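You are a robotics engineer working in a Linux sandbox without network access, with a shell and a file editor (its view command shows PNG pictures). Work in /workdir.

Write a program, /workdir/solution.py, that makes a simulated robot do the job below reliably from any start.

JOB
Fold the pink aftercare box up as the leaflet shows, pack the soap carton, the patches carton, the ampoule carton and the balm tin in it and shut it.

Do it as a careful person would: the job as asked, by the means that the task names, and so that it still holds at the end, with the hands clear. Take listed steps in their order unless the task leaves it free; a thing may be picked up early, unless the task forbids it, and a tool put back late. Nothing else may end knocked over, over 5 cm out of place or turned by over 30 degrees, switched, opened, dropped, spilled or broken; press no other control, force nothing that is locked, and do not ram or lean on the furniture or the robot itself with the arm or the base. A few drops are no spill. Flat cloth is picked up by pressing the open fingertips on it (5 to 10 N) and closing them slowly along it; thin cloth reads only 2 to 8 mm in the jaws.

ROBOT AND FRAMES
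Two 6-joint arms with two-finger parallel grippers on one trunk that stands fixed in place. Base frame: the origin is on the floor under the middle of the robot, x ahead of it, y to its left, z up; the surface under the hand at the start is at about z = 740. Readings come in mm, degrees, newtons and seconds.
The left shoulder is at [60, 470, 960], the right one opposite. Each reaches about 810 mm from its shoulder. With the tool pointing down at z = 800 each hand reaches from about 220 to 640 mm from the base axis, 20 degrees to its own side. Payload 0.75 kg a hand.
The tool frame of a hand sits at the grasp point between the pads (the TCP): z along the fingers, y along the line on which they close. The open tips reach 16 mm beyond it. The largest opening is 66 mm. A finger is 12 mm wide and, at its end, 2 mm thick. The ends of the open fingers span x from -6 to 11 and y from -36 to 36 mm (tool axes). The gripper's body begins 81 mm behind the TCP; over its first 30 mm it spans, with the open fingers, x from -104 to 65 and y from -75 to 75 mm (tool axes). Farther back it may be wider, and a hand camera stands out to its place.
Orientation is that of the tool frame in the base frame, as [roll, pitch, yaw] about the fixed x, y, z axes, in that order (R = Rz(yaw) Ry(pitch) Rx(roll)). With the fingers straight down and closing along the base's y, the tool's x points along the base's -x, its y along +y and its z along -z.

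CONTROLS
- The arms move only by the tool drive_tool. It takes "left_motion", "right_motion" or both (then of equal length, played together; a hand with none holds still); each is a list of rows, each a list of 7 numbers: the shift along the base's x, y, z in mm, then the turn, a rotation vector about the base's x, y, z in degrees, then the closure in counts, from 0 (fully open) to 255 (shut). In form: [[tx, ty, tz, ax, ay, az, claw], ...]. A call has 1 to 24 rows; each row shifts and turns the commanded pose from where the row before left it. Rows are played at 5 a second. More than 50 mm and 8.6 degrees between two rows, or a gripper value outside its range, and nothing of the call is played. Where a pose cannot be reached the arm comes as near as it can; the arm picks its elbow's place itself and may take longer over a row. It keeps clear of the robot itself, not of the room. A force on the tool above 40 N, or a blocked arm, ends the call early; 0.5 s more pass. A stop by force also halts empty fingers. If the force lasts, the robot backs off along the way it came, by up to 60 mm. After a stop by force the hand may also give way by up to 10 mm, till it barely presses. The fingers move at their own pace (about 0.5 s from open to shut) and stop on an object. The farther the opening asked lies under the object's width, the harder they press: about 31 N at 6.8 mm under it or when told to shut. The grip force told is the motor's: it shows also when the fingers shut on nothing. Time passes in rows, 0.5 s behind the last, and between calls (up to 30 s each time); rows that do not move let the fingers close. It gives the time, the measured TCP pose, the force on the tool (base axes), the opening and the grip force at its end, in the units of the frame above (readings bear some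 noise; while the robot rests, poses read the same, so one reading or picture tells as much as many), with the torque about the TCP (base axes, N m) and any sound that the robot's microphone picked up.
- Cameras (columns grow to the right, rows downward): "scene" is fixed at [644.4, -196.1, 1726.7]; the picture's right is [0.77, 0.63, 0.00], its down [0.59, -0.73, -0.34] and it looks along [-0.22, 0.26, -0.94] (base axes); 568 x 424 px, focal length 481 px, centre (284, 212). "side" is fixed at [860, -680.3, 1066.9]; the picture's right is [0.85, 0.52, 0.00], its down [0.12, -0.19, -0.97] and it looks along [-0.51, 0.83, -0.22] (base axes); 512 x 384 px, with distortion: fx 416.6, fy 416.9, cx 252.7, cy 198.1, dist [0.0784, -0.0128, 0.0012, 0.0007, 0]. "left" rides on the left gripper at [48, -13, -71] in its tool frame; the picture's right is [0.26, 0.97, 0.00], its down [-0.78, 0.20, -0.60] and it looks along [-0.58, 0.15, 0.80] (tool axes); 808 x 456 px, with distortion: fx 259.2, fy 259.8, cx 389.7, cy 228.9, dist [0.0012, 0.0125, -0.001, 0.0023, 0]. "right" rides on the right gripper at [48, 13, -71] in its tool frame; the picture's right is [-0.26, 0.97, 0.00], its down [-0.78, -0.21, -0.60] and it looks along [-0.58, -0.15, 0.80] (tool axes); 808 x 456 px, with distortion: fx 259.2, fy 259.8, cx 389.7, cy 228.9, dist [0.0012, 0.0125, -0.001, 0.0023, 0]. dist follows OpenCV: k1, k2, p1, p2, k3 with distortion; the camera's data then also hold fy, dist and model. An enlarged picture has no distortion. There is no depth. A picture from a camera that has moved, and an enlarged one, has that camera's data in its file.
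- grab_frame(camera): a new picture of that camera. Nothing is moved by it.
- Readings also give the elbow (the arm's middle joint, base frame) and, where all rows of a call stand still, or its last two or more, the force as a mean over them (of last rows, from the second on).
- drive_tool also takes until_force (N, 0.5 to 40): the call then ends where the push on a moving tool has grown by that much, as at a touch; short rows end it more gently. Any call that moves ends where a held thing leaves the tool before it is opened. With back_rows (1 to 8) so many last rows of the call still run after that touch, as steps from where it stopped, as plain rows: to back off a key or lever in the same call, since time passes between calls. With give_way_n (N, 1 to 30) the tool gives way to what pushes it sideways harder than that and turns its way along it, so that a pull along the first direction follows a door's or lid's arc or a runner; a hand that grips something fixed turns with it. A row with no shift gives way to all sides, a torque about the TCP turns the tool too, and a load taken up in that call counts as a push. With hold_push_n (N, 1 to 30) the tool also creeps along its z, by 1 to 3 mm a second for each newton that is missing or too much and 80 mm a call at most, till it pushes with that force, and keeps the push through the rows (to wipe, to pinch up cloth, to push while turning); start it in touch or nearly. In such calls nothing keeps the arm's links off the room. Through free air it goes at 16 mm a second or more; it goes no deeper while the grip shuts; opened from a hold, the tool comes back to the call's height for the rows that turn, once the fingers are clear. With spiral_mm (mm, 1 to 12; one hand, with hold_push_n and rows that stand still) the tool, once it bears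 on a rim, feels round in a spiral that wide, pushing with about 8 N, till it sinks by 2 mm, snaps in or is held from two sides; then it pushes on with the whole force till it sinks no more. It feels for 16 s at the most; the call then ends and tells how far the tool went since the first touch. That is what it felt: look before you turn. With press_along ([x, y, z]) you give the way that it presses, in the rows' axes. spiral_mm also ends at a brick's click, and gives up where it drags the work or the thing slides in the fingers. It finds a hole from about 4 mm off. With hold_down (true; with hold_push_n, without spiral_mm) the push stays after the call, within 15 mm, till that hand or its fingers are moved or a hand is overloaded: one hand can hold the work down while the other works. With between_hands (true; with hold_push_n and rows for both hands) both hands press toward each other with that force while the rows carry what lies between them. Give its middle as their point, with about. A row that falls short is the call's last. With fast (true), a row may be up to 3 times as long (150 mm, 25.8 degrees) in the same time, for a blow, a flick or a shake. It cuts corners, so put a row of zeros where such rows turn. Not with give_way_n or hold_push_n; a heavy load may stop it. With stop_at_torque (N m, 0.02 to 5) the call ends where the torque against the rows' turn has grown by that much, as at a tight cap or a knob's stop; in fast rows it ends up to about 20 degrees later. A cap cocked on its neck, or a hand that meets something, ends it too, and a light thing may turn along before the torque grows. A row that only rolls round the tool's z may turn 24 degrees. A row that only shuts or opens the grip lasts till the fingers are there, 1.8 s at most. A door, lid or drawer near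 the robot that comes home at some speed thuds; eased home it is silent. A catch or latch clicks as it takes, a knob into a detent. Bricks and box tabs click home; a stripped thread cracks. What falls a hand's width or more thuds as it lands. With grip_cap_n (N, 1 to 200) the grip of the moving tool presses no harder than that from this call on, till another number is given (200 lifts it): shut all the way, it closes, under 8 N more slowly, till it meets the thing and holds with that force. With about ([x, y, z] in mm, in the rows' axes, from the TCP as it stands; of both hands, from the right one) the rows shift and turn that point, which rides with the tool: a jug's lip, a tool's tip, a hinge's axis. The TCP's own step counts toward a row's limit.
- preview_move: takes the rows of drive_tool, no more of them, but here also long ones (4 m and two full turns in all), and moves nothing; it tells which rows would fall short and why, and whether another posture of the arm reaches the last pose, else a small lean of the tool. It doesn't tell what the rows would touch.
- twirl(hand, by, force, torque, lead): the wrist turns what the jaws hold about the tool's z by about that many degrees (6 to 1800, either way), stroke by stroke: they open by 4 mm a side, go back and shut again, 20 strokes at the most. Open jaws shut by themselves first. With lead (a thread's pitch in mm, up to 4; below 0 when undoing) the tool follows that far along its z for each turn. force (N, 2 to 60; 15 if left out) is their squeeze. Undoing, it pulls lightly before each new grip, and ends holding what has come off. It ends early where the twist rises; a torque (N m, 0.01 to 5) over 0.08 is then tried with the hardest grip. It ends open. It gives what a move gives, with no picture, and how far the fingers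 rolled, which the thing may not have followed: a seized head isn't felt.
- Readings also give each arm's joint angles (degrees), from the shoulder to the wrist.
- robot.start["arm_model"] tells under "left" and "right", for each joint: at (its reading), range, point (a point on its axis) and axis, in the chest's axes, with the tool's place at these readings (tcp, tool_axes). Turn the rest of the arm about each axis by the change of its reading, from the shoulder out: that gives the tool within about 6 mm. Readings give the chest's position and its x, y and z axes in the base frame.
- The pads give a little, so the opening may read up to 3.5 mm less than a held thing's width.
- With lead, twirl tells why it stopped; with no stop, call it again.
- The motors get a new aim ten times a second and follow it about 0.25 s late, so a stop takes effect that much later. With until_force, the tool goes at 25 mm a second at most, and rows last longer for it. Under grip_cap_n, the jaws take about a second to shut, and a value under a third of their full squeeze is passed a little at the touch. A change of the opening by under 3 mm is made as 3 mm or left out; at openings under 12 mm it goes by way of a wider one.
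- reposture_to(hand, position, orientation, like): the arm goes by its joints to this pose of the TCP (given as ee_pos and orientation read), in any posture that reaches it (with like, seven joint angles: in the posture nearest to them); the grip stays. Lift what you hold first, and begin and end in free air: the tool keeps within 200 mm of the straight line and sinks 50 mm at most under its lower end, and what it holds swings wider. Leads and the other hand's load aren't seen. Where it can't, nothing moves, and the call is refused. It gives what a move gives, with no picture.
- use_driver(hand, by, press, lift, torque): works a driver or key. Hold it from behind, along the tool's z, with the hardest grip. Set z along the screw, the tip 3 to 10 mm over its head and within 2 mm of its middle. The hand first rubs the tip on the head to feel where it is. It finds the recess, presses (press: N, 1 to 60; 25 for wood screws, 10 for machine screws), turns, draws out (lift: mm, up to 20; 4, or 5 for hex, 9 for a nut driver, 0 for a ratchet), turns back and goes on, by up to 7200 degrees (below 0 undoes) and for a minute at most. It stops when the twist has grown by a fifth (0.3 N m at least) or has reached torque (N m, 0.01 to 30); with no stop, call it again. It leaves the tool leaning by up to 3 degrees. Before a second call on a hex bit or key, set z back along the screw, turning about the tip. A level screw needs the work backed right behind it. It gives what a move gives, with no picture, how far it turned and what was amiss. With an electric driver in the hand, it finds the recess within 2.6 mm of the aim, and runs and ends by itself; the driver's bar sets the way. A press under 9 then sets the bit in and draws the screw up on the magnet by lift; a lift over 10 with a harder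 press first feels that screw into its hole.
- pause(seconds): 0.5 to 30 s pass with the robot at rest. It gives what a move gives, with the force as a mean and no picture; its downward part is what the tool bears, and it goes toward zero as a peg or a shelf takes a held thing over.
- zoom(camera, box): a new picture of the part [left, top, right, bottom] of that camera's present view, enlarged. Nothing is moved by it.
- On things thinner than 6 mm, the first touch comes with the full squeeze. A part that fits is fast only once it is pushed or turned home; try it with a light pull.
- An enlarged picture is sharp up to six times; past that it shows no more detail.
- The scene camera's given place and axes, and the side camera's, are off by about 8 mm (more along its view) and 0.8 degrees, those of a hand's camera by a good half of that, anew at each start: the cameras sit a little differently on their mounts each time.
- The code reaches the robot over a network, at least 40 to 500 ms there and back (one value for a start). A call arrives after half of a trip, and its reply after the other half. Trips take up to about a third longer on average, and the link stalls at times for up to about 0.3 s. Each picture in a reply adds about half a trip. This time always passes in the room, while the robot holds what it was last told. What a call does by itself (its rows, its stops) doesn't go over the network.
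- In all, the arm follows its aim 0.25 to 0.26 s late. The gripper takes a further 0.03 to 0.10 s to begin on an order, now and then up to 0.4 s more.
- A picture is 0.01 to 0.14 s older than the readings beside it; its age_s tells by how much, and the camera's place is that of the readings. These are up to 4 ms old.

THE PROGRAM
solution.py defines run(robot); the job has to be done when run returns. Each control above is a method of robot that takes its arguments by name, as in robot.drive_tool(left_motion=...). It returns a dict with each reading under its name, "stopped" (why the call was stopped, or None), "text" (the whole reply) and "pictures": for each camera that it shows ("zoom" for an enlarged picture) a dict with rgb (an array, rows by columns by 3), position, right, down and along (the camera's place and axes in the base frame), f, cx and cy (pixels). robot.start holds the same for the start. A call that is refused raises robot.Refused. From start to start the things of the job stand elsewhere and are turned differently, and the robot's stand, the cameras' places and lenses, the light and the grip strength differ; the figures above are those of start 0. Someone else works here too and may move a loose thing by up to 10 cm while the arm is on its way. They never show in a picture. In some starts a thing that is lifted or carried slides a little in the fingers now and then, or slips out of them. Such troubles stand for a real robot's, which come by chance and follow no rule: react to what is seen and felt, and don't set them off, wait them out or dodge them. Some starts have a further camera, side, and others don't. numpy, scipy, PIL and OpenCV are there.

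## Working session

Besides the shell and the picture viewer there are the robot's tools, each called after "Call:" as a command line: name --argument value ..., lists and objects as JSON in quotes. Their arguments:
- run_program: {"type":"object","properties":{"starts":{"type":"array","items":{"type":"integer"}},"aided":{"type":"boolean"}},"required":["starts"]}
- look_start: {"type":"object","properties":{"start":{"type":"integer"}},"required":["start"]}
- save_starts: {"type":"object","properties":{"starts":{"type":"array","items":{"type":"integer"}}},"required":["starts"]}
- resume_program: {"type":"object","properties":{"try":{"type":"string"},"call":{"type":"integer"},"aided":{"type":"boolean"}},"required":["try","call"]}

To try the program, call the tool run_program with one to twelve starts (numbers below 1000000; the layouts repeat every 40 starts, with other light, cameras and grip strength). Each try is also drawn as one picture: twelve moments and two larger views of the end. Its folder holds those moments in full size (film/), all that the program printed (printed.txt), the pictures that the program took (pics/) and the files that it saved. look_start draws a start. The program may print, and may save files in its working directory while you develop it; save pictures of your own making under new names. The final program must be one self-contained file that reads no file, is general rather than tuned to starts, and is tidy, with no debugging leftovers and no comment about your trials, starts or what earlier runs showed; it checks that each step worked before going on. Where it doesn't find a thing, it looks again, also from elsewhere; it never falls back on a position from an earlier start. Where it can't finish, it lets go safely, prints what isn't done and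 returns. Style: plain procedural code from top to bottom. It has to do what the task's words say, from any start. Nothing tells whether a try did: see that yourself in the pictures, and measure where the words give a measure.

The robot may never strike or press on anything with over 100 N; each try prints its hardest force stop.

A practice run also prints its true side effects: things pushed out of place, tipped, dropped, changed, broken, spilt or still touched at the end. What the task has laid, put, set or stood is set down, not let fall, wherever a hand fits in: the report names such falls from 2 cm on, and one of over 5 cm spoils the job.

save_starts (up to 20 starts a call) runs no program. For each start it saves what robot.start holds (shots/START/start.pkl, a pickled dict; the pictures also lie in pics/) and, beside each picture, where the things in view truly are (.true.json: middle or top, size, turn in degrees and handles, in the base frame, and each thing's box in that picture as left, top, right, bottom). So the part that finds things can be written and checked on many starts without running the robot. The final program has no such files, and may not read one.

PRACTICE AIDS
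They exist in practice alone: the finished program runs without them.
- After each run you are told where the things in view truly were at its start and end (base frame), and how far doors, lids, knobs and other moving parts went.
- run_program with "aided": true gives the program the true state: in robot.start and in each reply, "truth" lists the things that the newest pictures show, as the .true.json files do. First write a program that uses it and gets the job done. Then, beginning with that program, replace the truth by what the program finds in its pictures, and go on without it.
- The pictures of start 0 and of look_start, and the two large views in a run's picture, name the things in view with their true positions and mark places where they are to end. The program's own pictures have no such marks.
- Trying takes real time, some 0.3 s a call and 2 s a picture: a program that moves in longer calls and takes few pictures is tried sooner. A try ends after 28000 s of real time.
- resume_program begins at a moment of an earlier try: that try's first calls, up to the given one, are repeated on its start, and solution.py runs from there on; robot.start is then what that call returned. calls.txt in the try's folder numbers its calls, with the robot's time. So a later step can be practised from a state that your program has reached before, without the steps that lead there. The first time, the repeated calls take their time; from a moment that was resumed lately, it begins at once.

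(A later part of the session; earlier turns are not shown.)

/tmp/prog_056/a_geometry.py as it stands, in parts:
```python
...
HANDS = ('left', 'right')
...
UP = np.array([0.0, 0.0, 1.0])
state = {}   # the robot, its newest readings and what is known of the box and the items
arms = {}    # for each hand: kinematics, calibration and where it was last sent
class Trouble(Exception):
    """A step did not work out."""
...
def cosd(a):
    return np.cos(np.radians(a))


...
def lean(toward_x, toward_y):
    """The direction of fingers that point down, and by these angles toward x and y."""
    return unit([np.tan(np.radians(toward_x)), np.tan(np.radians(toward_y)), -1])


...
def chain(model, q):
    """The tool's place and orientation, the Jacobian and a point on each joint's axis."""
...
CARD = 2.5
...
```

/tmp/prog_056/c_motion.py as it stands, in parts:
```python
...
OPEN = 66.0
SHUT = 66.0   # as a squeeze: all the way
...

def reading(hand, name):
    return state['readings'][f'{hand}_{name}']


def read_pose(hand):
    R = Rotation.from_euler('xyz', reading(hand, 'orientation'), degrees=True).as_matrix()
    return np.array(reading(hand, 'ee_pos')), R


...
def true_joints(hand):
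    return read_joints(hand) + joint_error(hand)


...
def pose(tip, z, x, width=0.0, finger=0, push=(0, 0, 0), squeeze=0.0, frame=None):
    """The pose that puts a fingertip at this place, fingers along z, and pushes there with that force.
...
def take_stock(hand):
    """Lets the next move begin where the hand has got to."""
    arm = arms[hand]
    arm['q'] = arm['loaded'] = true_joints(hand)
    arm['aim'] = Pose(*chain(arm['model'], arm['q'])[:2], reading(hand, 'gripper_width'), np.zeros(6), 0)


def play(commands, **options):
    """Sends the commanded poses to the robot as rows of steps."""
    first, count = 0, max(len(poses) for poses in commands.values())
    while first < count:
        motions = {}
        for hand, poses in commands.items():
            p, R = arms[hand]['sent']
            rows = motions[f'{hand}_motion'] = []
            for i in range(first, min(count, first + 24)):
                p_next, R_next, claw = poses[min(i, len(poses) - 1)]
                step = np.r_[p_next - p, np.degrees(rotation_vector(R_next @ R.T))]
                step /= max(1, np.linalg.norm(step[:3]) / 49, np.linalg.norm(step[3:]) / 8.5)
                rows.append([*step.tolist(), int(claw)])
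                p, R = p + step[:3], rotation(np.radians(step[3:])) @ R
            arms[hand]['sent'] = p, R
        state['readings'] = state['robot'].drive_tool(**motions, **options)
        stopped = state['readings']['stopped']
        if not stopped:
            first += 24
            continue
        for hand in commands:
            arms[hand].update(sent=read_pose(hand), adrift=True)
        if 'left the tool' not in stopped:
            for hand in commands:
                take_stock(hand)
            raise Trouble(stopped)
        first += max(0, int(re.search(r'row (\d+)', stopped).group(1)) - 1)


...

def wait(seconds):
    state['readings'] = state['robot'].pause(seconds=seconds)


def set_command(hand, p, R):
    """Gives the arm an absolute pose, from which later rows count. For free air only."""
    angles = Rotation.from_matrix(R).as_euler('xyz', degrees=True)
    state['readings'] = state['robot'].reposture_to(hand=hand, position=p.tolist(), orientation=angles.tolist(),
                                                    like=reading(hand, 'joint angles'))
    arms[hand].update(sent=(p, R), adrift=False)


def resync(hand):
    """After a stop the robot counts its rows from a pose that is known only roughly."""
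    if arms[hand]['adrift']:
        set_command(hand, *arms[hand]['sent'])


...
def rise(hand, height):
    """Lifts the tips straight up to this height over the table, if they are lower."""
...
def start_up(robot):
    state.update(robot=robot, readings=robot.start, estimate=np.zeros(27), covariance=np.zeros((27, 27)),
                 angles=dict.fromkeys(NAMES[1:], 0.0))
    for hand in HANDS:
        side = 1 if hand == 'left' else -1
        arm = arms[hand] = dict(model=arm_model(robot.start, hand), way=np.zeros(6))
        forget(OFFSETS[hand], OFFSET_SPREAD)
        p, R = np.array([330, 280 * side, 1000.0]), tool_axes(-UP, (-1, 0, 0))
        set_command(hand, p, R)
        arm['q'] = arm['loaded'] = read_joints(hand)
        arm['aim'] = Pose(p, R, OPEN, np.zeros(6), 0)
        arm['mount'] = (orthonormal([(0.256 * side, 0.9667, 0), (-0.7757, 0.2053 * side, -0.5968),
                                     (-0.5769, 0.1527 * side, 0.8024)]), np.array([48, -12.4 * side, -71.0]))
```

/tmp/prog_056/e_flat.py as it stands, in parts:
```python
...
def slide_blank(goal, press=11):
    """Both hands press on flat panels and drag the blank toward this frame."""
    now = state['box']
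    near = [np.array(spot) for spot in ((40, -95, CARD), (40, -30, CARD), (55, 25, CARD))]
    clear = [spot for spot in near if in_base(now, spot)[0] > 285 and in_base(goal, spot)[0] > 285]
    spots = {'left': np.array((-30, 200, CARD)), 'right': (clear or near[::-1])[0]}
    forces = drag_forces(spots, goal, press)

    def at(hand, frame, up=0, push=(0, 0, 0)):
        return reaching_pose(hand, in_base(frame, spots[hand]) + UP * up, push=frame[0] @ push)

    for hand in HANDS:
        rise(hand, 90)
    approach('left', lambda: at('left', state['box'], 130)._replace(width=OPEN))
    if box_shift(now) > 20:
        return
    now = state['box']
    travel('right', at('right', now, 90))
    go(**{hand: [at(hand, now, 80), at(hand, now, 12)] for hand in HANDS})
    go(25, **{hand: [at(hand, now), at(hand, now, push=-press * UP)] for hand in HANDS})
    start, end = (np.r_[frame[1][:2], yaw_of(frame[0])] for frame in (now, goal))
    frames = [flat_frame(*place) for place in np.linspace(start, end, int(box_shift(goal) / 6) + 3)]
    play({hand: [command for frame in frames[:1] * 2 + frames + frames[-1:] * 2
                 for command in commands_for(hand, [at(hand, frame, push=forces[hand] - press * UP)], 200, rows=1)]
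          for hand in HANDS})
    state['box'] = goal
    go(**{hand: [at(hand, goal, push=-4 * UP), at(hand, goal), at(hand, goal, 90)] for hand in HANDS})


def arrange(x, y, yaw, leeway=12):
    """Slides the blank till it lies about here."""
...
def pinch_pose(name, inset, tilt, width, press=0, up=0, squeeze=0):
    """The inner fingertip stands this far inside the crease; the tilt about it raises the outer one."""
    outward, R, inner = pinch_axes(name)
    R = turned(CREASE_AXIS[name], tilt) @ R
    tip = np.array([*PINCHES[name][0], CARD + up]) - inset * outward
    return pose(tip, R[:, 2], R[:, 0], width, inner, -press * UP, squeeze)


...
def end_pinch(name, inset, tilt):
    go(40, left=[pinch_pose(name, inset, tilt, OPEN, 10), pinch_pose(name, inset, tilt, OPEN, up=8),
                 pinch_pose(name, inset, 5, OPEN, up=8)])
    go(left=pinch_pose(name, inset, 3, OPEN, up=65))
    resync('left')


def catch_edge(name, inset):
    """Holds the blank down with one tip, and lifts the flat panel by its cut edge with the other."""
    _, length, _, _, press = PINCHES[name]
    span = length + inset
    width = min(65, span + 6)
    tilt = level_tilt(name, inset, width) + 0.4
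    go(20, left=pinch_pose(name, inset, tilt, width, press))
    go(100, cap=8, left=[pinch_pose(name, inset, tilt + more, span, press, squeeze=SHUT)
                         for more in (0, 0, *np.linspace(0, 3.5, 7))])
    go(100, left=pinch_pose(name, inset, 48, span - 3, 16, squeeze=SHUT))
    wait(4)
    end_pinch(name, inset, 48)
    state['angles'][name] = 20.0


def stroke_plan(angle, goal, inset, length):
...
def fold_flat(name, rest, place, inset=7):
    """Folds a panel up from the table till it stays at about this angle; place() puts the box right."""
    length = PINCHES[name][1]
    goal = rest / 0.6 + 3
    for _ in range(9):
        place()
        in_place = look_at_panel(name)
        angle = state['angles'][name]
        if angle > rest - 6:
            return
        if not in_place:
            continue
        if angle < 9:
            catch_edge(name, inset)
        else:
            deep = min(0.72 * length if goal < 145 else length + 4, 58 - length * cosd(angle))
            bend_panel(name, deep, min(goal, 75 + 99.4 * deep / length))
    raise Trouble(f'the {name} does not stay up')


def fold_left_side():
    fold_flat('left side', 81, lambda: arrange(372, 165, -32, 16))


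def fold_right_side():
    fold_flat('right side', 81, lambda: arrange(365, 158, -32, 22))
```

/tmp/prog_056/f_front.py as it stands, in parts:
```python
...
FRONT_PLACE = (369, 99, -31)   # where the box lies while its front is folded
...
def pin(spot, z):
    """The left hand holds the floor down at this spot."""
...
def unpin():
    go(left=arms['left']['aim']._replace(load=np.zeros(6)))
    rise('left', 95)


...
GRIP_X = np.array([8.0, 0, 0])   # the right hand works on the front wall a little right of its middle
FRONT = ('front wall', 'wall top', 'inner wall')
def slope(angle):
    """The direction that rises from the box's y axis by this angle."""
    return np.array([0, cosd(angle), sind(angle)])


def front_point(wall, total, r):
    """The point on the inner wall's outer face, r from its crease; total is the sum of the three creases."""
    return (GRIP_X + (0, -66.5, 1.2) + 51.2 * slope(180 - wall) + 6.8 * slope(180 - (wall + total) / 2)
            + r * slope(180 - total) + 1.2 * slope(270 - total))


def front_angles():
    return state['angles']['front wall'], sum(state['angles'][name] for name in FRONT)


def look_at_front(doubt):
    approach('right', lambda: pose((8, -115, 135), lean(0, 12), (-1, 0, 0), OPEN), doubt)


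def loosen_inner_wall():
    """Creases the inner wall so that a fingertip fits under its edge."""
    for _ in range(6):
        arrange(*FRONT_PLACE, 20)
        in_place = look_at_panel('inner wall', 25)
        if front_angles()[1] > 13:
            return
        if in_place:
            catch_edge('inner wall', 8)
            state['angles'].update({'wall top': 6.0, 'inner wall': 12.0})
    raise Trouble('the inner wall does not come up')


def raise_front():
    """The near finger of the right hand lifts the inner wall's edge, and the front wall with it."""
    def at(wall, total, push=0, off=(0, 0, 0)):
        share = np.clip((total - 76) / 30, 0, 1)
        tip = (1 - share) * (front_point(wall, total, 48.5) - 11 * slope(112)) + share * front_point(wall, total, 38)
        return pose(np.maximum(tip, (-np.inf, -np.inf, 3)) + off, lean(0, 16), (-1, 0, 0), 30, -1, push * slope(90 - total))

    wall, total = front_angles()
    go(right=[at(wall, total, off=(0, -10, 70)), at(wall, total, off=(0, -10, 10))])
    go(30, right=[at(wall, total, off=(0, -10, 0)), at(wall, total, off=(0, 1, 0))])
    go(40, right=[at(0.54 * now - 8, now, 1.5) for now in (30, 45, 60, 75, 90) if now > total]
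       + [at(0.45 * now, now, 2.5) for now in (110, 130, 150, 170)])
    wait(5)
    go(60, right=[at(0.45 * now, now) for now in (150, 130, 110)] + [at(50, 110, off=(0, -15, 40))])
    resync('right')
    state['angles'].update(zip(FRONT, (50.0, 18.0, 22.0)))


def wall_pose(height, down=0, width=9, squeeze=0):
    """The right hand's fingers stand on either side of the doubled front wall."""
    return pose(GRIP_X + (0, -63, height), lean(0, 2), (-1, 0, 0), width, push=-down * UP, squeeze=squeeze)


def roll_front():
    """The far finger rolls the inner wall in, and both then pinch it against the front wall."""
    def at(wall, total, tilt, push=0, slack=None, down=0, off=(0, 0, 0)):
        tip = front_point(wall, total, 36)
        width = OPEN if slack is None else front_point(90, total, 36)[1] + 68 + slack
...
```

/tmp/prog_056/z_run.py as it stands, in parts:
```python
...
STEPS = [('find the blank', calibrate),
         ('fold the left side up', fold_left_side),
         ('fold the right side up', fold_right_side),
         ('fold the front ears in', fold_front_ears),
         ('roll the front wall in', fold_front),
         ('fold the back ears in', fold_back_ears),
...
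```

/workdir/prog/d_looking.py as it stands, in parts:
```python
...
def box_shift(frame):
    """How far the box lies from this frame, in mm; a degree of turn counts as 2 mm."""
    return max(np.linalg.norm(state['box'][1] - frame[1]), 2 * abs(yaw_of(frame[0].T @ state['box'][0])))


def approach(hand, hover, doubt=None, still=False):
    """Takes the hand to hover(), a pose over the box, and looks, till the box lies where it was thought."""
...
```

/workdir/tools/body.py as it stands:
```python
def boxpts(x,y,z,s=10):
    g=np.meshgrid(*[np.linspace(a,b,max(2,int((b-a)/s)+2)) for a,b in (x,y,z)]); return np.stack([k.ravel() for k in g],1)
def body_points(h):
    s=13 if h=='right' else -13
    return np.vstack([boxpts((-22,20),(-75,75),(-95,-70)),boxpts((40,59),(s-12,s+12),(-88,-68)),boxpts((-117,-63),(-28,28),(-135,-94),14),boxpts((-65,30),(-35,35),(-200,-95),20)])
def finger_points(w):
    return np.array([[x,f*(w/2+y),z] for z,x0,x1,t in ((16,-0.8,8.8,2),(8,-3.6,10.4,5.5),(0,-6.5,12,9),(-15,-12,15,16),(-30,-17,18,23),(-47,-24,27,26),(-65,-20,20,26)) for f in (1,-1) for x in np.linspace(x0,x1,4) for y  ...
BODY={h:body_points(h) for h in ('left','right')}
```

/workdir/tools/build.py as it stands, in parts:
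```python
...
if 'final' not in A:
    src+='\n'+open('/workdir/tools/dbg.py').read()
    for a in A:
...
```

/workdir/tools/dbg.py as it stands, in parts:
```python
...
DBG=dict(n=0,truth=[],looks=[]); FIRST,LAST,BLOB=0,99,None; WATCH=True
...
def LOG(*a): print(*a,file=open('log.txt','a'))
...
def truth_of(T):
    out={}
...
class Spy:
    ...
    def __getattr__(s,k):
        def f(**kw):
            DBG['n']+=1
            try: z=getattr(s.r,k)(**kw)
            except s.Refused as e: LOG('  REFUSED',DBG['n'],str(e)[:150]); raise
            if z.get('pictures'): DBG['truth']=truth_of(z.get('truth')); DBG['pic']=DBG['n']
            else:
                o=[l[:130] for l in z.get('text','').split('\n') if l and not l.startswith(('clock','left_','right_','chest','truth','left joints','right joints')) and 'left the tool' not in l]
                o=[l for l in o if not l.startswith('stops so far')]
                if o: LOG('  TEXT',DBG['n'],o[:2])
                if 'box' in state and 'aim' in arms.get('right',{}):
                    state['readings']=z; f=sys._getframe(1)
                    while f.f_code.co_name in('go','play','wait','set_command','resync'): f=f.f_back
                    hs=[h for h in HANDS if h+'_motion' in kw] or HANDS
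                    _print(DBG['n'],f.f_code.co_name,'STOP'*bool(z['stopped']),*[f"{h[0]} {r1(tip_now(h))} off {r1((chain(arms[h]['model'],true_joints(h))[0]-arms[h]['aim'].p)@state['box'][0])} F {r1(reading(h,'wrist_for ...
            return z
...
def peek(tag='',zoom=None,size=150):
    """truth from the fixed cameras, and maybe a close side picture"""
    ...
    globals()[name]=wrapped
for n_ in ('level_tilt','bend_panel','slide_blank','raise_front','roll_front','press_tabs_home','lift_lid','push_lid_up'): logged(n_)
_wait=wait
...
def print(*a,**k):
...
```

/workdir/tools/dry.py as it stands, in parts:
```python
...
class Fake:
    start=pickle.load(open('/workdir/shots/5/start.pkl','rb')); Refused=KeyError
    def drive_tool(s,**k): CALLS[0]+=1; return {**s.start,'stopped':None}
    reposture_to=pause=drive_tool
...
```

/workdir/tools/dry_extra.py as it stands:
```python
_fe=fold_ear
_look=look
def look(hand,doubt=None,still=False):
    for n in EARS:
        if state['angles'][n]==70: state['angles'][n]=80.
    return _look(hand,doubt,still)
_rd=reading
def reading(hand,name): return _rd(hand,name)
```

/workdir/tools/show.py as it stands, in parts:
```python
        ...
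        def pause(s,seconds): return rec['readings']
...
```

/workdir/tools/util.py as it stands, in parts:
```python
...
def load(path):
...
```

```bash
cd /workdir; grep -h "left the tool" runs/056_start5/*.txt | head -3 | cut -c1-400; grep -rh "stopped in row" runs/056_start6/log.txt | head -2; python3 - <<'E'
import pickle
L=pickle.load(open('/workdir/runs/056_start5/looks.pkl','rb'))
print(L[-1]['truth']['box'])
import json,glob
f=sorted(glob.glob('/workdir/shots/5/pics/*scene.true.json'))[0]
for t in json.load(open(f)) if isinstance(json.load(open(f)),list) else json.load(open(f))['things']:
    print(str(t)[:260])
E
grep -n "def rake" -A110 src/mot0.py | cut -c1-260
```

```text
  TEXT 292 ['stopped in row 6 (right hand): the force on the tool passed its limit at 40 N (the readings are from after the stop); the commande']
PRINT 292 Could not roll the front wall in: stopped in row 6 (right hand): the force on the tool passed its limit at 40 N (the readings are from after the stop); the commanded pose is now the measured one
{'name': 'pink aftercare box', 'centre': [365.0, 102.0, 742.0], 'size': [173.0, 133.0, 3.0], 'yaw': -19.0, 'tilt': 0, 'foot_top_z': [740.0, 744.0]}
{'name': 'pink aftercare box', 'centre': [338.0, 89.0, 741.0], 'size': [173.0, 133.0, 3.0], 'yaw': -21.0, 'tilt': 0, 'foot_top_z': [740.0, 743.0], 'box': [222, 199, 311, 272]}
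{'name': 'soap carton', 'centre': [477.0, -87.0, 758.0], 'size': [62.0, 42.0, 20.0], 'yaw': -48.0, 'tilt': 0, 'foot_top_z': [748.0, 768.0], 'box': [298, 292, 329, 327]}
{'name': 'pink aftercare box inside', 'top': [339.0, 91.0, 743.0], 'size': [146.0, 96.0], 'yaw': -21.0}
{'name': 'patches carton', 'centre': [626.0, -88.0, 757.0], 'size': [66.0, 46.0, 18.0], 'yaw': -48.0, 'tilt': 0, 'foot_top_z': [748.0, 766.0], 'box': [363, 301, 398, 338]}
{'name': 'ampoule carton', 'centre': [559.0, -13.0, 757.0], 'size': [70.0, 30.0, 19.0], 'yaw': -48.0, 'tilt': 0, 'foot_top_z': [748.0, 767.0], 'box': [339, 268, 368, 301]}
{'name': 'balm tin', 'centre': [544.0, -161.0, 757.0], 'size': [46.0, 46.0, 18.0], 'yaw': -48.0, 'tilt': 0, 'foot_top_z': [748.0, 766.0], 'box': [329, 335, 351, 358]}
{'name': 'pink aftercare box back wall', 'centre': [371.0, 176.0, 741.0], 'moves': 'turns', 'axis': [0.94, -0.35, 0.0], 'pivot': [362.0, 152.0, 741.0], 'now': -0.0, 'shut_open': [90.0, 0.0], 'box': [251, 184, 321, 229]}
{'name': 'pink aftercare box front wall', 'centre': [306.0, 3.0, 741.0], 'moves': 'turns', 'axis': [-0.94, 0.35, 0.0], 'pivot': [315.0, 27.0, 741.0], 'now': -0.0, 'shut_open': [90.0, 0.0], 'box': [209, 240, 284, 291]}
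{'name': 'pink aftercare box left side', 'centre': [233.0, 129.0, 741.0], 'moves': 'turns', 'axis': [0.35, 0.94, 0.0], 'pivot': [257.0, 120.0, 741.0], 'now': -0.0, 'shut_open': [90.0, 0.0], 'box': [205, 191, 250, 239]}
{'name': 'pink aftercare box right side', 'centre': [443.0, 50.0, 741.0], 'moves': 'turns', 'axis': [-0.35, -0.94, 0.0], 'pivot': [419.0, 59.0, 741.0], 'now': -0.0, 'shut_open': [90.0, 0.0], 'box': [285, 230, 329, 282]}
{'name': 'pink aftercare box left back ear', 'centre': [266.0, 215.0, 741.0], 'handles': [[283.0, 232.0, 741.0]], 'moves': 'turns', 'axis': [0.94, -0.35, 0.0], 'pivot': [255.0, 188.0, 741.0], 'now': 0.0, 'shut_open': [90.0, 0.0], 'box': [234, 177, 262, 199]}
{'name': 'pink aftercare box wall top', 'centre': [295.0, -24.0, 741.0], 'moves': 'turns', 'axis': [-0.94, 0.35, 0.0], 'pivot': [297.0, -21.0, 741.0], 'now': -0.0, 'shut_open': [90.0, 0.0], 'box': [210, 257, 271, 292]}
{'name': 'pink aftercare box right back ear', 'centre': [475.0, 136.0, 741.0], 'handles': [[479.0, 158.0, 741.0]], 'moves': 'turns', 'axis': [0.94, -0.35, 0.0], 'pivot': [466.0, 109.0, 741.0], 'now': 0.0, 'shut_open': [90.0, 0.0], 'box': [312, 212, 336, 239]}
{'name': 'pink aftercare box left front ear', 'centre': [201.0, 42.0, 741.0], 'handles': [[202.0, 18.0, 741.0]], 'moves': 'turns', 'axis': [-0.94, 0.35, 0.0], 'pivot': [210.0, 70.0, 741.0], 'now': -0.0, 'shut_open': [90.0, 0.0], 'box': [195, 230, 222, 258]}
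{'name': 'pink aftercare box right front ear', 'centre': [410.0, -37.0, 741.0], 'handles': [[398.0, -56.0, 741.0]], 'moves': 'turns', 'axis': [-0.94, 0.35, 0.0], 'pivot': [421.0, -10.0, 741.0], 'now': -0.0, 'shut_open': [90.0, 0.0], 'box': [273, 272, 303, 300]
{'name': 'pink aftercare box inner wall', 'centre': [285.0, -51.0, 741.0], 'handles': [[279.0, -67.0, 741.0]], 'moves': 'turns', 'axis': [-0.94, 0.35, 0.0], 'pivot': [294.0, -27.0, 741.0], 'now': -0.0, 'shut_open': [90.0, 0.0], 'box': [199, 259, 270, 309]}
320:def rake(name,wd,H,pull,N=3):
321-    x,y,z,yaw=W['items'][name]; R=axis_rot([0,0,1],np.radians(yaw)); p0=np.array([x,y,8+H])+R@[0,wd/2+11,0]; u=p0-[60,-470,p0[2]]; d=np.linalg.norm(u); u/=d
322-    def P(s,up=0,F=0):
323-        b=np.arcsin(max(0.3,(d-s*0.5-582)/221)); return base_pose(p0-R[:,1]*s+[0,0,up-11/np.tan(b+0.31)],u*np.sin(b)-[0,0,np.cos(b)],-R[:,1],30,(0,0,-F))
324-    travel('right',P(0,70)); go(right=P(0,14)); go(20,right=[P(0),P(0,0,N)]); LOG('press',W['r']['right_wrist_force'],true_pose('right')[0]); snap('',('right',))
325-    go(50,right=[P(s,0,N) for s in np.linspace(0,pull,6)[1:]]); LOG(W['r']['right_wrist_force'],true_pose('right')[0])
326-    go(40,right=[P(pull),P(pull-6,15)]); go(right=P(pull-6,80)); truth2(); LOG(W['items'][name])
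327-def shift_tin(d):
328-    x,y,z,yaw=W['items']['balm']; R=axis_rot([0,0,1],np.radians(yaw)); h='right'
329-    P=lambda up,w,s=(0,0),F=0: base_pose(np.array([x,y,8+8+up])+R@[*s,0],R@lean(0,6),-R[:,1],w,(0,0,-F))
330-    travel(h,P(70,60)); go(80,right=P(0,60)); W[h]['claw']=255; go(60,dict(grip_cap_n=10),right=[P(0,46)]*6); G(h)
331-    go(60,right=[P(8,46),P(8,46,d)]); go(20,right=P(0,46,d,2)); W[h]['claw']=0; go(40,right=[P(0,56,d)]*5+[P(70,56,d)]); resync(h); truth2(); LOG(W['items']['balm'])
332-def pack(name,wd,at,turn=0,op=4,tilt=0):
333-    x,y,z,yaw=W['items'][name]; h='right'; yb=np.degrees(logr(W['Rb'])[2]); yaw=yb if name=='balm' else yaw; R=axis_rot([0,0,1],np.radians(yaw-turn))
334-    P=lambda up,w: base_pose([x,y,8+8+up],axis_rot([0,0,1],np.radians(yaw))@lean(0,tilt),-R[:,0],w)
335-    travel(h,P(70,wd+14)); go(80,right=P(0,wd+14)); W[h]['claw']=255; go(60,dict(grip_cap_n=10),right=[P(0,wd)]*6); G(h)
336-    xx=axis_rot([0,0,1],np.radians(-turn))@[-1,0,0]; Q=lambda up,w,F=0: pose([*at,2.5+8+up],lean(0,tilt),xx,w,0,(0,0,-F))
337-    go(right=[P(62,wd),Q(66,wd)]); go(60,right=Q(8,wd)); go(20,right=Q(0,wd,2)); W[h]['claw']=0; go(40,right=[Q(0,wd+op)]*5); G(h); go(60,right=Q(80,wd+op)); resync(h)
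338-    truth2(); it=W['items'][name]; LOG(name,(W['Rb'].T@(it[:3]-W['tb'])).round(),it[3],W['tb'])
```

```bash
cd /workdir; sed -n '338,420p' src/mot0.py | cut -c1-300; python3 - <<'E'
import pickle,numpy as np
for s in (5,0,6):
    d=pickle.load(open(f'/workdir/runs/056_start{s}/st_4.pkl','rb'))
    print(d[5]['text'][-500:] if s==5 else '', d[5].keys() if s==5 else '')
E
grep -h "left the tool" -r runs/0[345]*/log.txt | head -3 | cut -c1-420
```

```text
    truth2(); it=W['items'][name]; LOG(name,(W['Rb'].T@(it[:3]-W['tb'])).round(),it[3],W['tb'])
.1]
left_elbow: [204.0, 366.9, 1208.8]
right_ee_pos: [325.2, -284.5, 1001.6]
right_orientation: [-178.6, -0.4, -178.3]
right_wrist_force: [4.3, 3.4, 2.7]
right_ft_torque: [-0.01, 0.02, 0.1]
right_gripper_width: 66.0
right_grip_force: 0.0
right_joint angles: [35.5, -4.8, 0.0, 106.9, -0.9, 79.1, 33.9]
right_elbow: [87.9, -449.8, 1263.8]
left joints allow a turn about the tool's z of: [250.0, -100.0]
chest position: [-0.0, -0.0, 960.0]
chest axes: [[1.0, 0.0, 0.0], [0.0, 1.0, 0.0], [0.0, 0.0, 1.0]] dict_keys(['stopped', 'text', 'clock', 'left_ee_pos', 'left_orientation', 'left_wrist_force', 'left_ft_torque', 'left_gripper_width', 'left_grip_force', 'left_joint angles', 'left_elbow', 'right_ee_pos', 'right_orientation', 'right_wrist_force', 'right_ft_torque', 'right_gripper_width', 'right_grip_force', 'right_joint angles', 'right_elbow', "left joints allow a turn about the tool's z of", 'chest position', 'chest axes', 'truth'])
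 
 
STOP 97 stopped in row 2 (left hand): the held thing left the tool; the commanded pose i
STOP 109 stopped in row 1 (left hand): the held thing left the tool; the commanded pose i
  TEXT 448 ['stopped in row 2 (left hand): the held thing left the tool; the commanded pose is now the measured one']
```

```bash
cd /workdir; grep -n "^def " src/mot0.py | cut -c1-90 | paste -sd' ' | fold -w 220; awk '/^def (shut|corner|tuck|reflap)/{p=1} /^def /{if($0!~/^def (shut|corner|tuck|reflap)/)p=0} p' src/mot0.py | cut -c1-330; ls exp; ls runs | tail -12
```

```text
4:def grav(M,q): 9:def set_box(x,y,yaw): W['Rb']=axis_rot([0,0,1],np.radians(yaw)); W['tb']=np.array([x,y,7 10:def true_pose(h,r=None): 12:def tip_off(w,f): return np.array([2.5,f*w/2,16.]) 13:def tip_now(h,f=0): 15:def 
pose(tip,z,x,w=0,f=0,F=(0,0,0)): 17:def play(aims,**kw): 37:def rows_for(h,path,speed,turn=35): 51:def go(speed=120,kw={},**paths): 53:def snap(tag,cams=('side',),c=(0,0,25),size=170): 69:def LOG(*a): print(*a,file=open(
'log.txt','a')) 70:def mark(tag): 72:def begin(robot,dq): 78:def resume(robot,blob): 83:def box_truth(dry=None): 87:def drag(h,at,d,z=(0,0,-1),x=(-1,0,0),F=12): 94:def toward(h,tip,b): 97:def pin(h,at,b,F=14,zx=None,top=
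2.5): 100:def unpin(h): go(**{h:list(W[h]['pin'])}) 101:def park(h,x=330,y=250,z=1000): go(200,**{h:(np.array([x,y*(1 if h=='left' else -1),z] 102:def run(robot): 105:def shift2(x,y,yaw,N=11): 116:def pincher(h,hinge,d,x
s,lean=0): 122:def wait(s): 124:def width_for(th,t,a,L=49.7): 129:def G(h): LOG('   grip',W['r'][h+'_gripper_width'],W['r'][h+'_grip_force']) 130:def vtouch(h,P,f,a=7,w=64): 135:def catch(h,P,f,L,a=7,top=48,hold=4,N=20):
 142:def stroke(h,P,f,L,a,th0,goal,hold=5,cap=11,N=20,top=44,t0=2): 163:def flat_fold(h,name,hinge,d,xs,L,goal,a=7,ln=0,N=21): 170:def truth(box=(150,110,420,280)): 177:def recentre(h,x,y,at=(0,20),tol=6): 182:def resync
(h,force=False): 186:def lean(bx,by): 188:def ear(h,sx,sy,bx=(4,-14),by=(8,20),goal=130,z=14,r=45,w=30): 199:def settle(x,y,yaw,tol=7): 205:def front_geo(phi,T,r): 208:def front_up(h='right',x0=8,T0=18): 218:def front_ro
ll(phi0,T0,h='right',x0=8): 235:def odd(r): 238:def hold_front(down=12,x0=8): 243:def let_front(): 245:def carry(x,y,yaw,down=12,x0=8): 248:def posture(h,p,R): 255:def travel(h,target): 258:def dirv(a): return np.array([
0,np.cos(np.radians(a)),np.sin(np.radians(a))]) 259:def lid_geo(b,T,r,out=0): return np.array([0,66.5,1.2])+51*dirv(b)+r*dirv(T)+out*dirv( 260:def back_up(lf,h='left',top=62): 267:def lid_pose(b,T,F=0,d=(0,0,0)): 270:def
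 lid_push(b0,T0,Ts,B,h='left'): 277:def back_push(b0,T0,h='left'): 280:def corner(T,b=90,F=0,d=(0,0,0)): 284:def tuck(T,ph,out=0,r=30,F=0): 287:def shut(b0,T0,ph,h='left',ln=35): 302:def reflap(b,T,lf,to,h='left'): 307:d
ef truth2(): 318:def base_pose(tip,z,x,w=0,F=(0,0,0)): 320:def rake(name,wd,H,pull,N=3): 327:def shift_tin(d): 332:def pack(name,wd,at,turn=0,op=4,tilt=0):
def corner(T,b=90,F=0,d=(0,0,0)):
    x=(-1,0,0); f=-int(np.sign(tool([0,0,-1],x)[1,1])); W['left']['f']=f; ln=np.interp(T,(50,100,143,160,180),(40,46,51,41,28)); r=np.interp(T,(95,135),(85,48))
    p=lid_geo(b,T,r,2.5+max(0,(123-r)*np.tan(np.radians(115-ln-T)))*(T<100)); w=min(66,(68.5-lid_geo(90,max(T,137),48,2.5)[1])/np.cos(np.radians(ln)))
    return pose(p+d,lean(0,-ln),x,w,f,F*dirv(T+90))
def tuck(T,ph,out=0,r=30,F=0):
    z=lean(0,30); p=lid_geo(90,T,123.2)+r*dirv(T+ph)+(1.2+out)*dirv(T+ph-90); n=dirv(T+ph+90); e=dirv(30); k=np.clip((n@e)/0.3,-1,1)
    return pose(p-5*e*k,z,(0,-1,0),24,0,F*n)
def shut(b0,T0,ph,h='left',ln=35):
    x=(1,0,0); f=int(np.sign(tool([0,0,-1],x)[1,1])); W['right']['f']=0
    S=lambda y,z: pose([0,y,z],lean(0,30),(0,-1,0),24); P=corner; C=(0,0,70)
    travel('right',S(-95,100)); go(right=[S(-90,34)]); go(30,right=S(-73,34))
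    B=lambda T: np.interp(T,(T0,110,130),(b0,78,90)); back=np.array([0,32,0])
    travel(h,P(T0,b0,d=back+(0,0,100))); go(**{h:[P(T0,b0,d=back+(0,0,5)),P(T0,b0,d=8*dirv(T0-90))]})
    for part in ((T0,60,70,80,90,100),(110,120,130,137,143)):
        go(50,**{h:[P(T,B(T),1.5) for T in part if T>=T0]}); wait(1); snap(part[-1],('side',),C,150)
    mark('corner'); go(right=[S(-115,50),tuck(143,ph,30,70),tuck(143,ph,20)]); snap('over',('side',),C,150)
    go(40,right=[tuck(143,ph)]+[tuck(143,p,F=(p-50)/12) for p in np.linspace(ph,100,5)]); snap('bent',('side',),C,150)
    go(40,left=[P(T,F=3.5) for T in (150,156,161)],right=[tuck(T,p,F=5) for T,p in((148,104),(153,108),(158,109))]); snap('158',('side',),C,150)
    go(40,left=[P(T,F=4.5) for T in (165,169)],right=[tuck(T,p,r=r,F=5) for T,p,r in((162,106,28),(166,102,22))]); snap('166',('side',),C,150)
    go(60,right=[tuck(166,102,15,22),tuck(166,102,50,0)]); snap('off',('side',),C,150); mark('in')
    go(30,left=[P(T,F=5) for T in (172,176,180)]+[P(182,F=12)]); wait(4); snap('down',('side',),C,150); mark('down')
    go(30,**{h:[P(180),P(180,d=(0,5,30))]}); go(**{h:P(180,d=(0,5,130))}); LOG('rel',truth2()); wait(10); snap('',('side',),C,150)
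def reflap(b,T,lf,to,h='left'):
    P=lambda F,w,out=0: pose(lid_geo(b,T,123.2)+(24+out)*dirv(F),-dirv(F),(-1,0,0),w)
    travel(h,P(T+lf,30,70)); go(60,**{h:P(T+lf,30)}); W[h]['claw']=255; go(30,dict(grip_cap_n=15),**{h:[P(T+lf,3)]*4}); G(h)
    go(60,**{h:[P(T+a,3) for a in np.linspace(lf,to,6)]}); LOG('bent',truth2()); wait(5); LOG('bent',truth2())
    go(60,**{h:[P(T+a,3) for a in np.linspace(to,to+20,3)]}); W[h]['claw']=0; go(60,**{h:[P(T+to+20,30)]*5+[P(T+to+20,30,60)]}); resync(h); LOG('rel',truth2())
cal.py
caldata.pkl
e1.py
e2.py
e3.py
e4.py
e5.py
e6.py
054_start2
054_start3
054_start5
054_start6
055_start0
055_start3
055_start5
055_start6
056_start0
056_start3
056_start5
056_start6
```

```bash
cd /workdir; python3 - <<'E'
def sub(f,a,b,n=1):
    s=open(f).read(); assert s.count(a)>=1,(f,a); open(f,'w').write(s.replace(a,b) if n==0 else s.replace(a,b,n))
def between(f,a,b,new):
    s=open(f).read(); i=s.index(a); j=s.index(b,i) if b else len(s); open(f,'w').write(s[:i]+new+s[j:])
open('tools/ed.py','w').write('''def sub(f,a,b,n=1):
    f='/workdir/'+f; s=open(f).read(); assert s.count(a)>=1,(f,a); open(f,'w').write(s.replace(a,b) if n==0 else s.replace(a,b,n))
def between(f,a,b,new):
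    f='/workdir/'+f; s=open(f).read(); i=s.index(a); j=s.index(b,i) if b else len(s); open(f,'w').write(s[:i]+new+s[j:])
''')
f='prog/c_motion.py'
between(f,"        state['readings'] = state['robot'].drive_tool","def go(",'''        note(state['robot'].drive_tool(**motions, **options))
        stopped = state['readings']['stopped']
        if not stopped:
            first += 24
        elif 'left the tool' in stopped:
            for hand in commands:
                arms[hand].update(sent=read_pose(hand), adrift=True)
            first += max(0, int(re.search(r'row (\\d+)', stopped).group(1)) - 1)
        else:
            for hand in HANDS:
                arms[hand].update(sent=read_pose(hand), adrift=True)
                take_stock(hand)
            raise Trouble(stopped)


''')
sub(f,'''def wait(seconds):
    state['readings'] = state['robot'].pause(seconds=seconds)
''','''def insist(hand, path, speed, cap=None, most=25):
    """Follows the path pose by pose, and leads each by what the hand has fallen short so far."""
    lead = np.zeros(3)
    for target in path:
        for _ in range(4):
            go(speed, cap, **{hand: target._replace(p=target.p + lead)})
            short = target.p - chain(arms[hand]['model'], true_joints(hand))[0]
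            lead += 0.7 * short
            if np.linalg.norm(lead) > most:
                raise Trouble(f'the {hand} hand meets resistance')
            if np.linalg.norm(short) < 4:
                break


def wait(seconds):
    note(state['robot'].pause(seconds=seconds))
''')
sub(f,'''def reading(hand, name):''','''def note(reply):
    """Keeps the newest readings, and counts the clicks that were heard."""
    state['readings'] = reply
    state['clicks'] += sum(line.count('click') for line in reply['text'].splitlines() if line.startswith('heard'))


def reading(hand, name):''')
sub(f,'''    state['readings'] = state['robot'].reposture_to(hand=hand, position=p.tolist(), orientation=angles.tolist(),
                                                    like=reading(hand, 'joint angles'))''','''    note(state['robot'].reposture_to(hand=hand, position=p.tolist(), orientation=angles.tolist(),
                                     like=reading(hand, 'joint angles')))''')
sub(f,"state.update(robot=robot, readings=robot.start, estimate","state.update(robot=robot, readings=robot.start, clicks=0, estimate")
f='prog/e_flat.py'
sub(f,'''    near = [np.array(spot) for spot in ((40, -95, CARD), (40, -30, CARD), (55, 25, CARD))]
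''','''    near = [np.array(spot) for spot in ((40, -95, CARD), (40, -30, CARD), (55, 25, CARD))]
    if state['angles']['right front ear'] > 20:
        near = [np.array(spot) for spot in ((20, -10, CARD), (35, 30, CARD))]
''')
sub(f,'''    wait(4)
    end_pinch(name, inset, 48)
    state['angles'][name] = 20.0
''','''    if reading('left', 'gripper_width') > span - 20:
        wait(4)
    caught = reading('left', 'gripper_width') > span - 20
    end_pinch(name, inset, 48)
    state['angles'][name] = 26.0 if caught else 4.0
    return caught
''')
sub(f,"    for _ in range(9):\n        place()","    for _ in range(12):\n        place()")
sub(f,"if angle > rest - 6:","if angle > rest - 4:")
sub(f,"        if angle < 9:","        if angle < 12:")
sub(f,"'left side', 81","'left side', 88"); sub(f,"'right side', 81","'right side', 88")
f='prog/f_front.py'
between(f,"def loosen_inner_wall","",'''def loosen_inner_wall():
    """Creases the inner wall so that a fingertip fits under its edge."""
    for _ in range(6):
        arrange(*FRONT_PLACE, 20)
        before = state['box']
        approach('left', lambda: pinch_pose('inner wall', 75, 3, OPEN, up=90))
        if box_shift(before) < 12 and catch_edge('inner wall', 8):
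            return state['angles'].update({'wall top': 9.0, 'inner wall': 13.0})
    raise Trouble('the inner wall does not come up')


def raise_front():
    """The near finger of the right hand lifts the inner wall's edge, and the front wall with it."""
    def at(total, push=0, off=(0, 0, 0)):
        wall = np.interp(total, (start, 100, 140, 185), (first_wall, 46, 63, 76))
        # the edge rides on the pad, till the wall is steep enough for the tip to reach its face
        on_pad, on_tip = front_point(wall, total, 48.5) - 16 * slope(120), front_point(wall, total, 35)
        tip = on_pad + np.clip((total - 55) / 25, 0, 1) * (on_tip - on_pad)
        tip[2] = max(tip[2], 3)
        return pose(tip + off, lean(0, np.interp(total, (80, 150), (24, 16))), (-1, 0, 0), 50, -1, push * slope(90 - total))

    first_wall, start = front_angles()
    go(right=[at(start, off=(0, -20, 80)), at(start, off=(0, -16, 10))])
    go(30, right=[at(start, off=(0, -12, 0)), at(start, off=(0, 2, 0))])
    go(40, right=[at(total, 2, (0, 3, 0)) for total in np.linspace(start, 100, 6)[1:]])
    insist('right', [at(total, 2.5) for total in (125, 150, 170, 185)], 40)
    wait(5)
    go(60, right=[at(total) for total in (160, 135, 110)] + [at(110, off=(0, -15, 40))])
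    resync('right')
    state['angles'].update(zip(FRONT, (46.0, 30.0, 29.0)))


def wall_pose(height, down=0, width=9, squeeze=0):
    """The right hand's fingers stand on either side of the doubled front wall."""
    return pose(GRIP_X + (0, -63, height), lean(0, -2), (-1, 0, 0), width, push=-down * UP, squeeze=squeeze)


def roll_front():
    """The far finger rolls the inner wall in while the near one backs the front wall, and both then pinch them."""
    def at(total, push=0, off=(0, 0, 0)):
        wall = np.interp(total, (start, 180, 200, 235, 255), (first_wall, 75, 80, 85, 88))
        tilt = np.interp(total, (130, 200, 255), (16, 6, -2))
        tip = front_point(wall, total, 40)
        width = min(OPEN, (tip - front_point(wall, wall, -58)) @ slope(180 - wall - 270) * -1 / cosd(90 - wall - tilt))
        return pose(tip + off, lean(0, tilt), (-1, 0, 0), width if total > 185 else OPEN, 1, push * slope(90 - total))

    first_wall, start = front_angles()
    start = min(start, 175)
    clear = 12 * slope(270 - start)
    go(right=[at(start, off=clear + (0, -3, 40)), at(start, off=clear + (0, 0, 4))])
    insist('right', [at(start, off=clear / 3)] + [at(total, 3) for total in np.linspace(start, 180, 5)[1:]]
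           + [at(total, 4.5) for total in (195, 210, 225, 240, 255)], 35, cap=12)
    go(30, cap=10, right=[wall_pose(15, 3, squeeze=SHUT)] * 8)


def press_tabs_home():
    """While the right hand pinches the doubled wall, the left presses on its ridge till the tabs click."""
    def at(height, press=0):
        return pose((-68, -62.5, height), lean(21, -10), (0, -1, 0), push=-press * UP)

    aside = pose((-110, 30, 115), lean(21, -10), (0, -1, 0))
    unpin()
    go(left=[aside, at(90), at(68)])
    go(25, left=[at(56)] + [at(54, press) for press in (5, 10, 15, 20, 24) for _ in range(2)])
    wait(2)
    go(30, cap=5, right=[wall_pose(15, 3, squeeze=SHUT)] * 3)
    wait(6)
    inside = pose(GRIP_X + (0, -43, 16), lean(0, -2), (-1, 0, 0), 40, 1)
    go(30, right=[wall_pose(15, squeeze=SHUT), inside, inside])
    wait(2)
    go(left=[at(56), at(90), aside])
    rise('right', 90)
    state['angles'].update(zip(FRONT, (90.0, 84.0, 96.0)))
    state['angles'].update(dict.fromkeys(('left side', 'right side', 'left front ear', 'right front ear'), 89.0))


def fold_front():
    """Raises the front wall and rolls the inner wall in over the ears, till its tabs hold."""
    if front_angles()[1] < 15:
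        loosen_inner_wall()
    arrange(*FRONT_PLACE, 12)
    pin((-45, 50), lean(10, -22))
    look_at_front({})
    raise_front()
    look_at_front({'front wall': 20, 'inner wall': 25})
    if front_angles()[0] < 30:
        raise Trouble('the front wall does not come up')
    roll_front()
    press_tabs_home()
    look_at_front({'front wall': 45})
''')
sub(f,"        width = min(OPEN, (tip - front_point(wall, wall, -58)) @ slope(180 - wall - 270) * -1 / cosd(90 - wall - tilt))\n","        width = min(OPEN, ((tip - (0, -66.5, 1.2)) @ slope(90 - wall) + 2) / cosd(90 - wall - tilt))\n")
f='tools/dbg.py'
sub(f,"if z.get('pictures'): DBG['truth']=truth_of(z.get('truth')); DBG['pic']=DBG['n']","if z.get('pictures'):\n                DBG['truth']=truth_of(z.get('truth')); DBG['pic']=DBG['n']\n                if 'heard' in z.get('text',''): LOG('  HEARD in picture',DBG['n'])")
sub(f,"('go','play','wait','set_command','resync')","('go','play','wait','set_command','resync','insist')")
sub(f,"for n_ in ('level_tilt','bend_panel'","for n_ in ('catch_edge','bend_panel'")
sub('tools/dry.py',"return {**s.start,'stopped':None}","return {**s.start,'stopped':None,'text':''}")
E
python3 - <<'E'
exec(open('/workdir/tools/ed.py').read())
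open('/workdir/exp/front.py','w').write('''
_go=go
def go(*a,**k):
    _go(*a,**k)
    f=sys._getframe(1)
    if f.f_code.co_name=='insist' and f.f_locals['_']==0 or f.f_code.co_name=='roll_front' and 'cap' in k: peek(f.f_back.f_code.co_name[:4],(0,-60,30),130)
_rf=raise_front
def raise_front():
    DBG['step']=4; _rf()
def attempt(name,step):
    try: step(); return True
    except Trouble as e: LOG('TROUBLE',DBG['n'],e); peek('trouble',(0,-60,30),130)
def front_a():
    loosen_inner_wall(); arrange(*FRONT_PLACE, 12); pin((-45, 50), lean(10, -22))
def front_b():
    look_at_front({}); raise_front(); look_at_front({'front wall': 20, 'inner wall': 25})
def front_d():
    press_tabs_home(); look_at_front({'front wall': 45}); wait(10)
STEPS[4:]=[('a',front_a),('b',front_b),('c',roll_front),('d',front_d)]
''')
E
LOOKS=1 python3 tools/dry.py 2>&1 | cut -c1-250 | tail -32
```

```text
   look arrange l 107 [1.3, 0.6, 2.1, 0.7, 0.7, 0.3] 
   look pin l 153 [0.9, 0.8, 1.3, 0.4, 0.3, 0.2] 
   look fold_ear r 135 [0.5, 0.6, 1.2, 0.4, 0.8, 0.1] right front ear:0.7
   look fold_ear r 151 [0.4, 0.9, 1.2, 0.4, 0.8, 0.1] right front ear:0.9
   look fold_ear r 149 [0.6, 0.4, 0.9, 0.3, 0.4, 0.2] left front ear:0.5
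   look fold_ear r 163 [0.4, 0.4, 0.8, 0.2, 0.4, 0.2] left front ear:0.9
fold the front ears in 199 fold_ear<fold_front_ears r plat=4
   look loosen_inner_wall l 117 [0.5, 0.4, 0.7, 0.3, 0.4, 0.2] 
   look pin l 172 [0.8, 0.7, 1.4, 0.4, 0.4, 0.2] 
   look look_at_front r 146 [0.7, 0.3, 1.1, 0.3, 0.6, 0.2] 
   look look_at_front r 167 [1.2, 0.7, 1.2, 0.4, 0.6, 0.2] front wall:0.8 inner wall:2.0
   look look_at_front r 124 [1.6, 0.6, 1.9, 0.5, 0.6, 0.3] front wall:1.4
roll the front wall in 257 insist<roll_front<fold_front r lim1=3 | roll_front<fold_front r lim1=4 | press_tabs_home<fold_front l hands=12 | press_tabs_home<fold_front r lim1=5 | press_tabs_home<fold_front r hands=17 | rise<press_tabs_home<fold_front 
   look hold_front r 60 [2.1, 1.4, 2.2, 0.6, 0.9, 0.3] 
   look fold_ear l 146 [1.0, 1.1, 1.6, 0.5, 0.5, 0.3] left back ear:1.0
   look fold_ear l 163 [0.7, 0.9, 1.6, 0.5, 0.4, 0.2] left back ear:1.1
   look fold_ear l 163 [1.0, 0.7, 1.5, 0.5, 0.3, 0.2] right back ear:1.7
   look fold_ear l 189 [0.6, 0.6, 1.5, 0.5, 0.3, 0.2] right back ear:0.9
fold the back ears in 289 travel<approach<hold_front r elbow=18 | travel<approach<hold_front r lim1=7 | hold_front<fold_back_ears r lim1=5 | carry<fold_back_ears r lim1=1 | fold_ear<fold_back_ears l hands=10 | travel<approach<fold_ear l hands=16 | le
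   look look_at_panel l 270 [0.3, 0.2, 0.5, 0.3, 0.2, 0.1] right wing:1.4
   look look_at_panel l 266 [0.3, 0.2, 0.5, 0.3, 0.2, 0.1] right wing:4.4
   look look_at_panel l 271 [0.3, 0.2, 0.5, 0.3, 0.2, 0.1] right wing:0.8
   look look_at_panel l 270 [0.4, 0.2, 0.5, 0.3, 0.2, 0.1] right wing:0.6
   look look_at_panel l 110 [1.3, 0.3, 1.6, 0.7, 0.6, 0.3] left wing:1.7
   look look_at_panel l 110 [1.2, 0.3, 1.6, 0.7, 0.6, 0.3] left wing:3.6
   look look_at_panel l 110 [1.2, 0.3, 1.5, 0.7, 0.5, 0.2] left wing:1.1
   look look_at_panel l 108 [1.2, 0.3, 1.5, 0.7, 0.5, 0.3] left wing:1.0
   look look_at_panel l 97 [1.7, 0.5, 2.0, 0.7, 0.7, 0.4] flap:2.1
   look look_at_panel l 94 [1.7, 0.5, 2.0, 0.7, 0.7, 0.4] flap:2.8
   look look_at_panel l 95 [1.7, 0.6, 2.0, 0.7, 0.7, 0.4] flap:1.5
TROUBLE fold the back wall up travel<park<raise_back the right hand cannot reach a pose
calls 403
```

```bash
cd /workdir; python3 - <<'E'
exec(open('/workdir/tools/ed.py').read())
sub('prog/f_front.py','lean(0, -2)','lean(0, 2)',0)
sub('prog/f_front.py','(16, 6, -2)','(16, 7, 2)')
E
python3 tools/dry.py 2>&1 | cut -c1-600 | tail -7; python3 tools/build.py exp/front.py
```

```text
fold the front ears in 199 fold_ear<fold_front_ears r plat=4
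roll the front wall in 257 press_tabs_home<fold_front l hands=13 | press_tabs_home<fold_front r hands=17
fold the back ears in 289 fold_ear<fold_back_ears l hands=17 | let_front_go<fold_back_ears r hands=20 | travel<park<fold_back_ears r hands=19
calls 438
```

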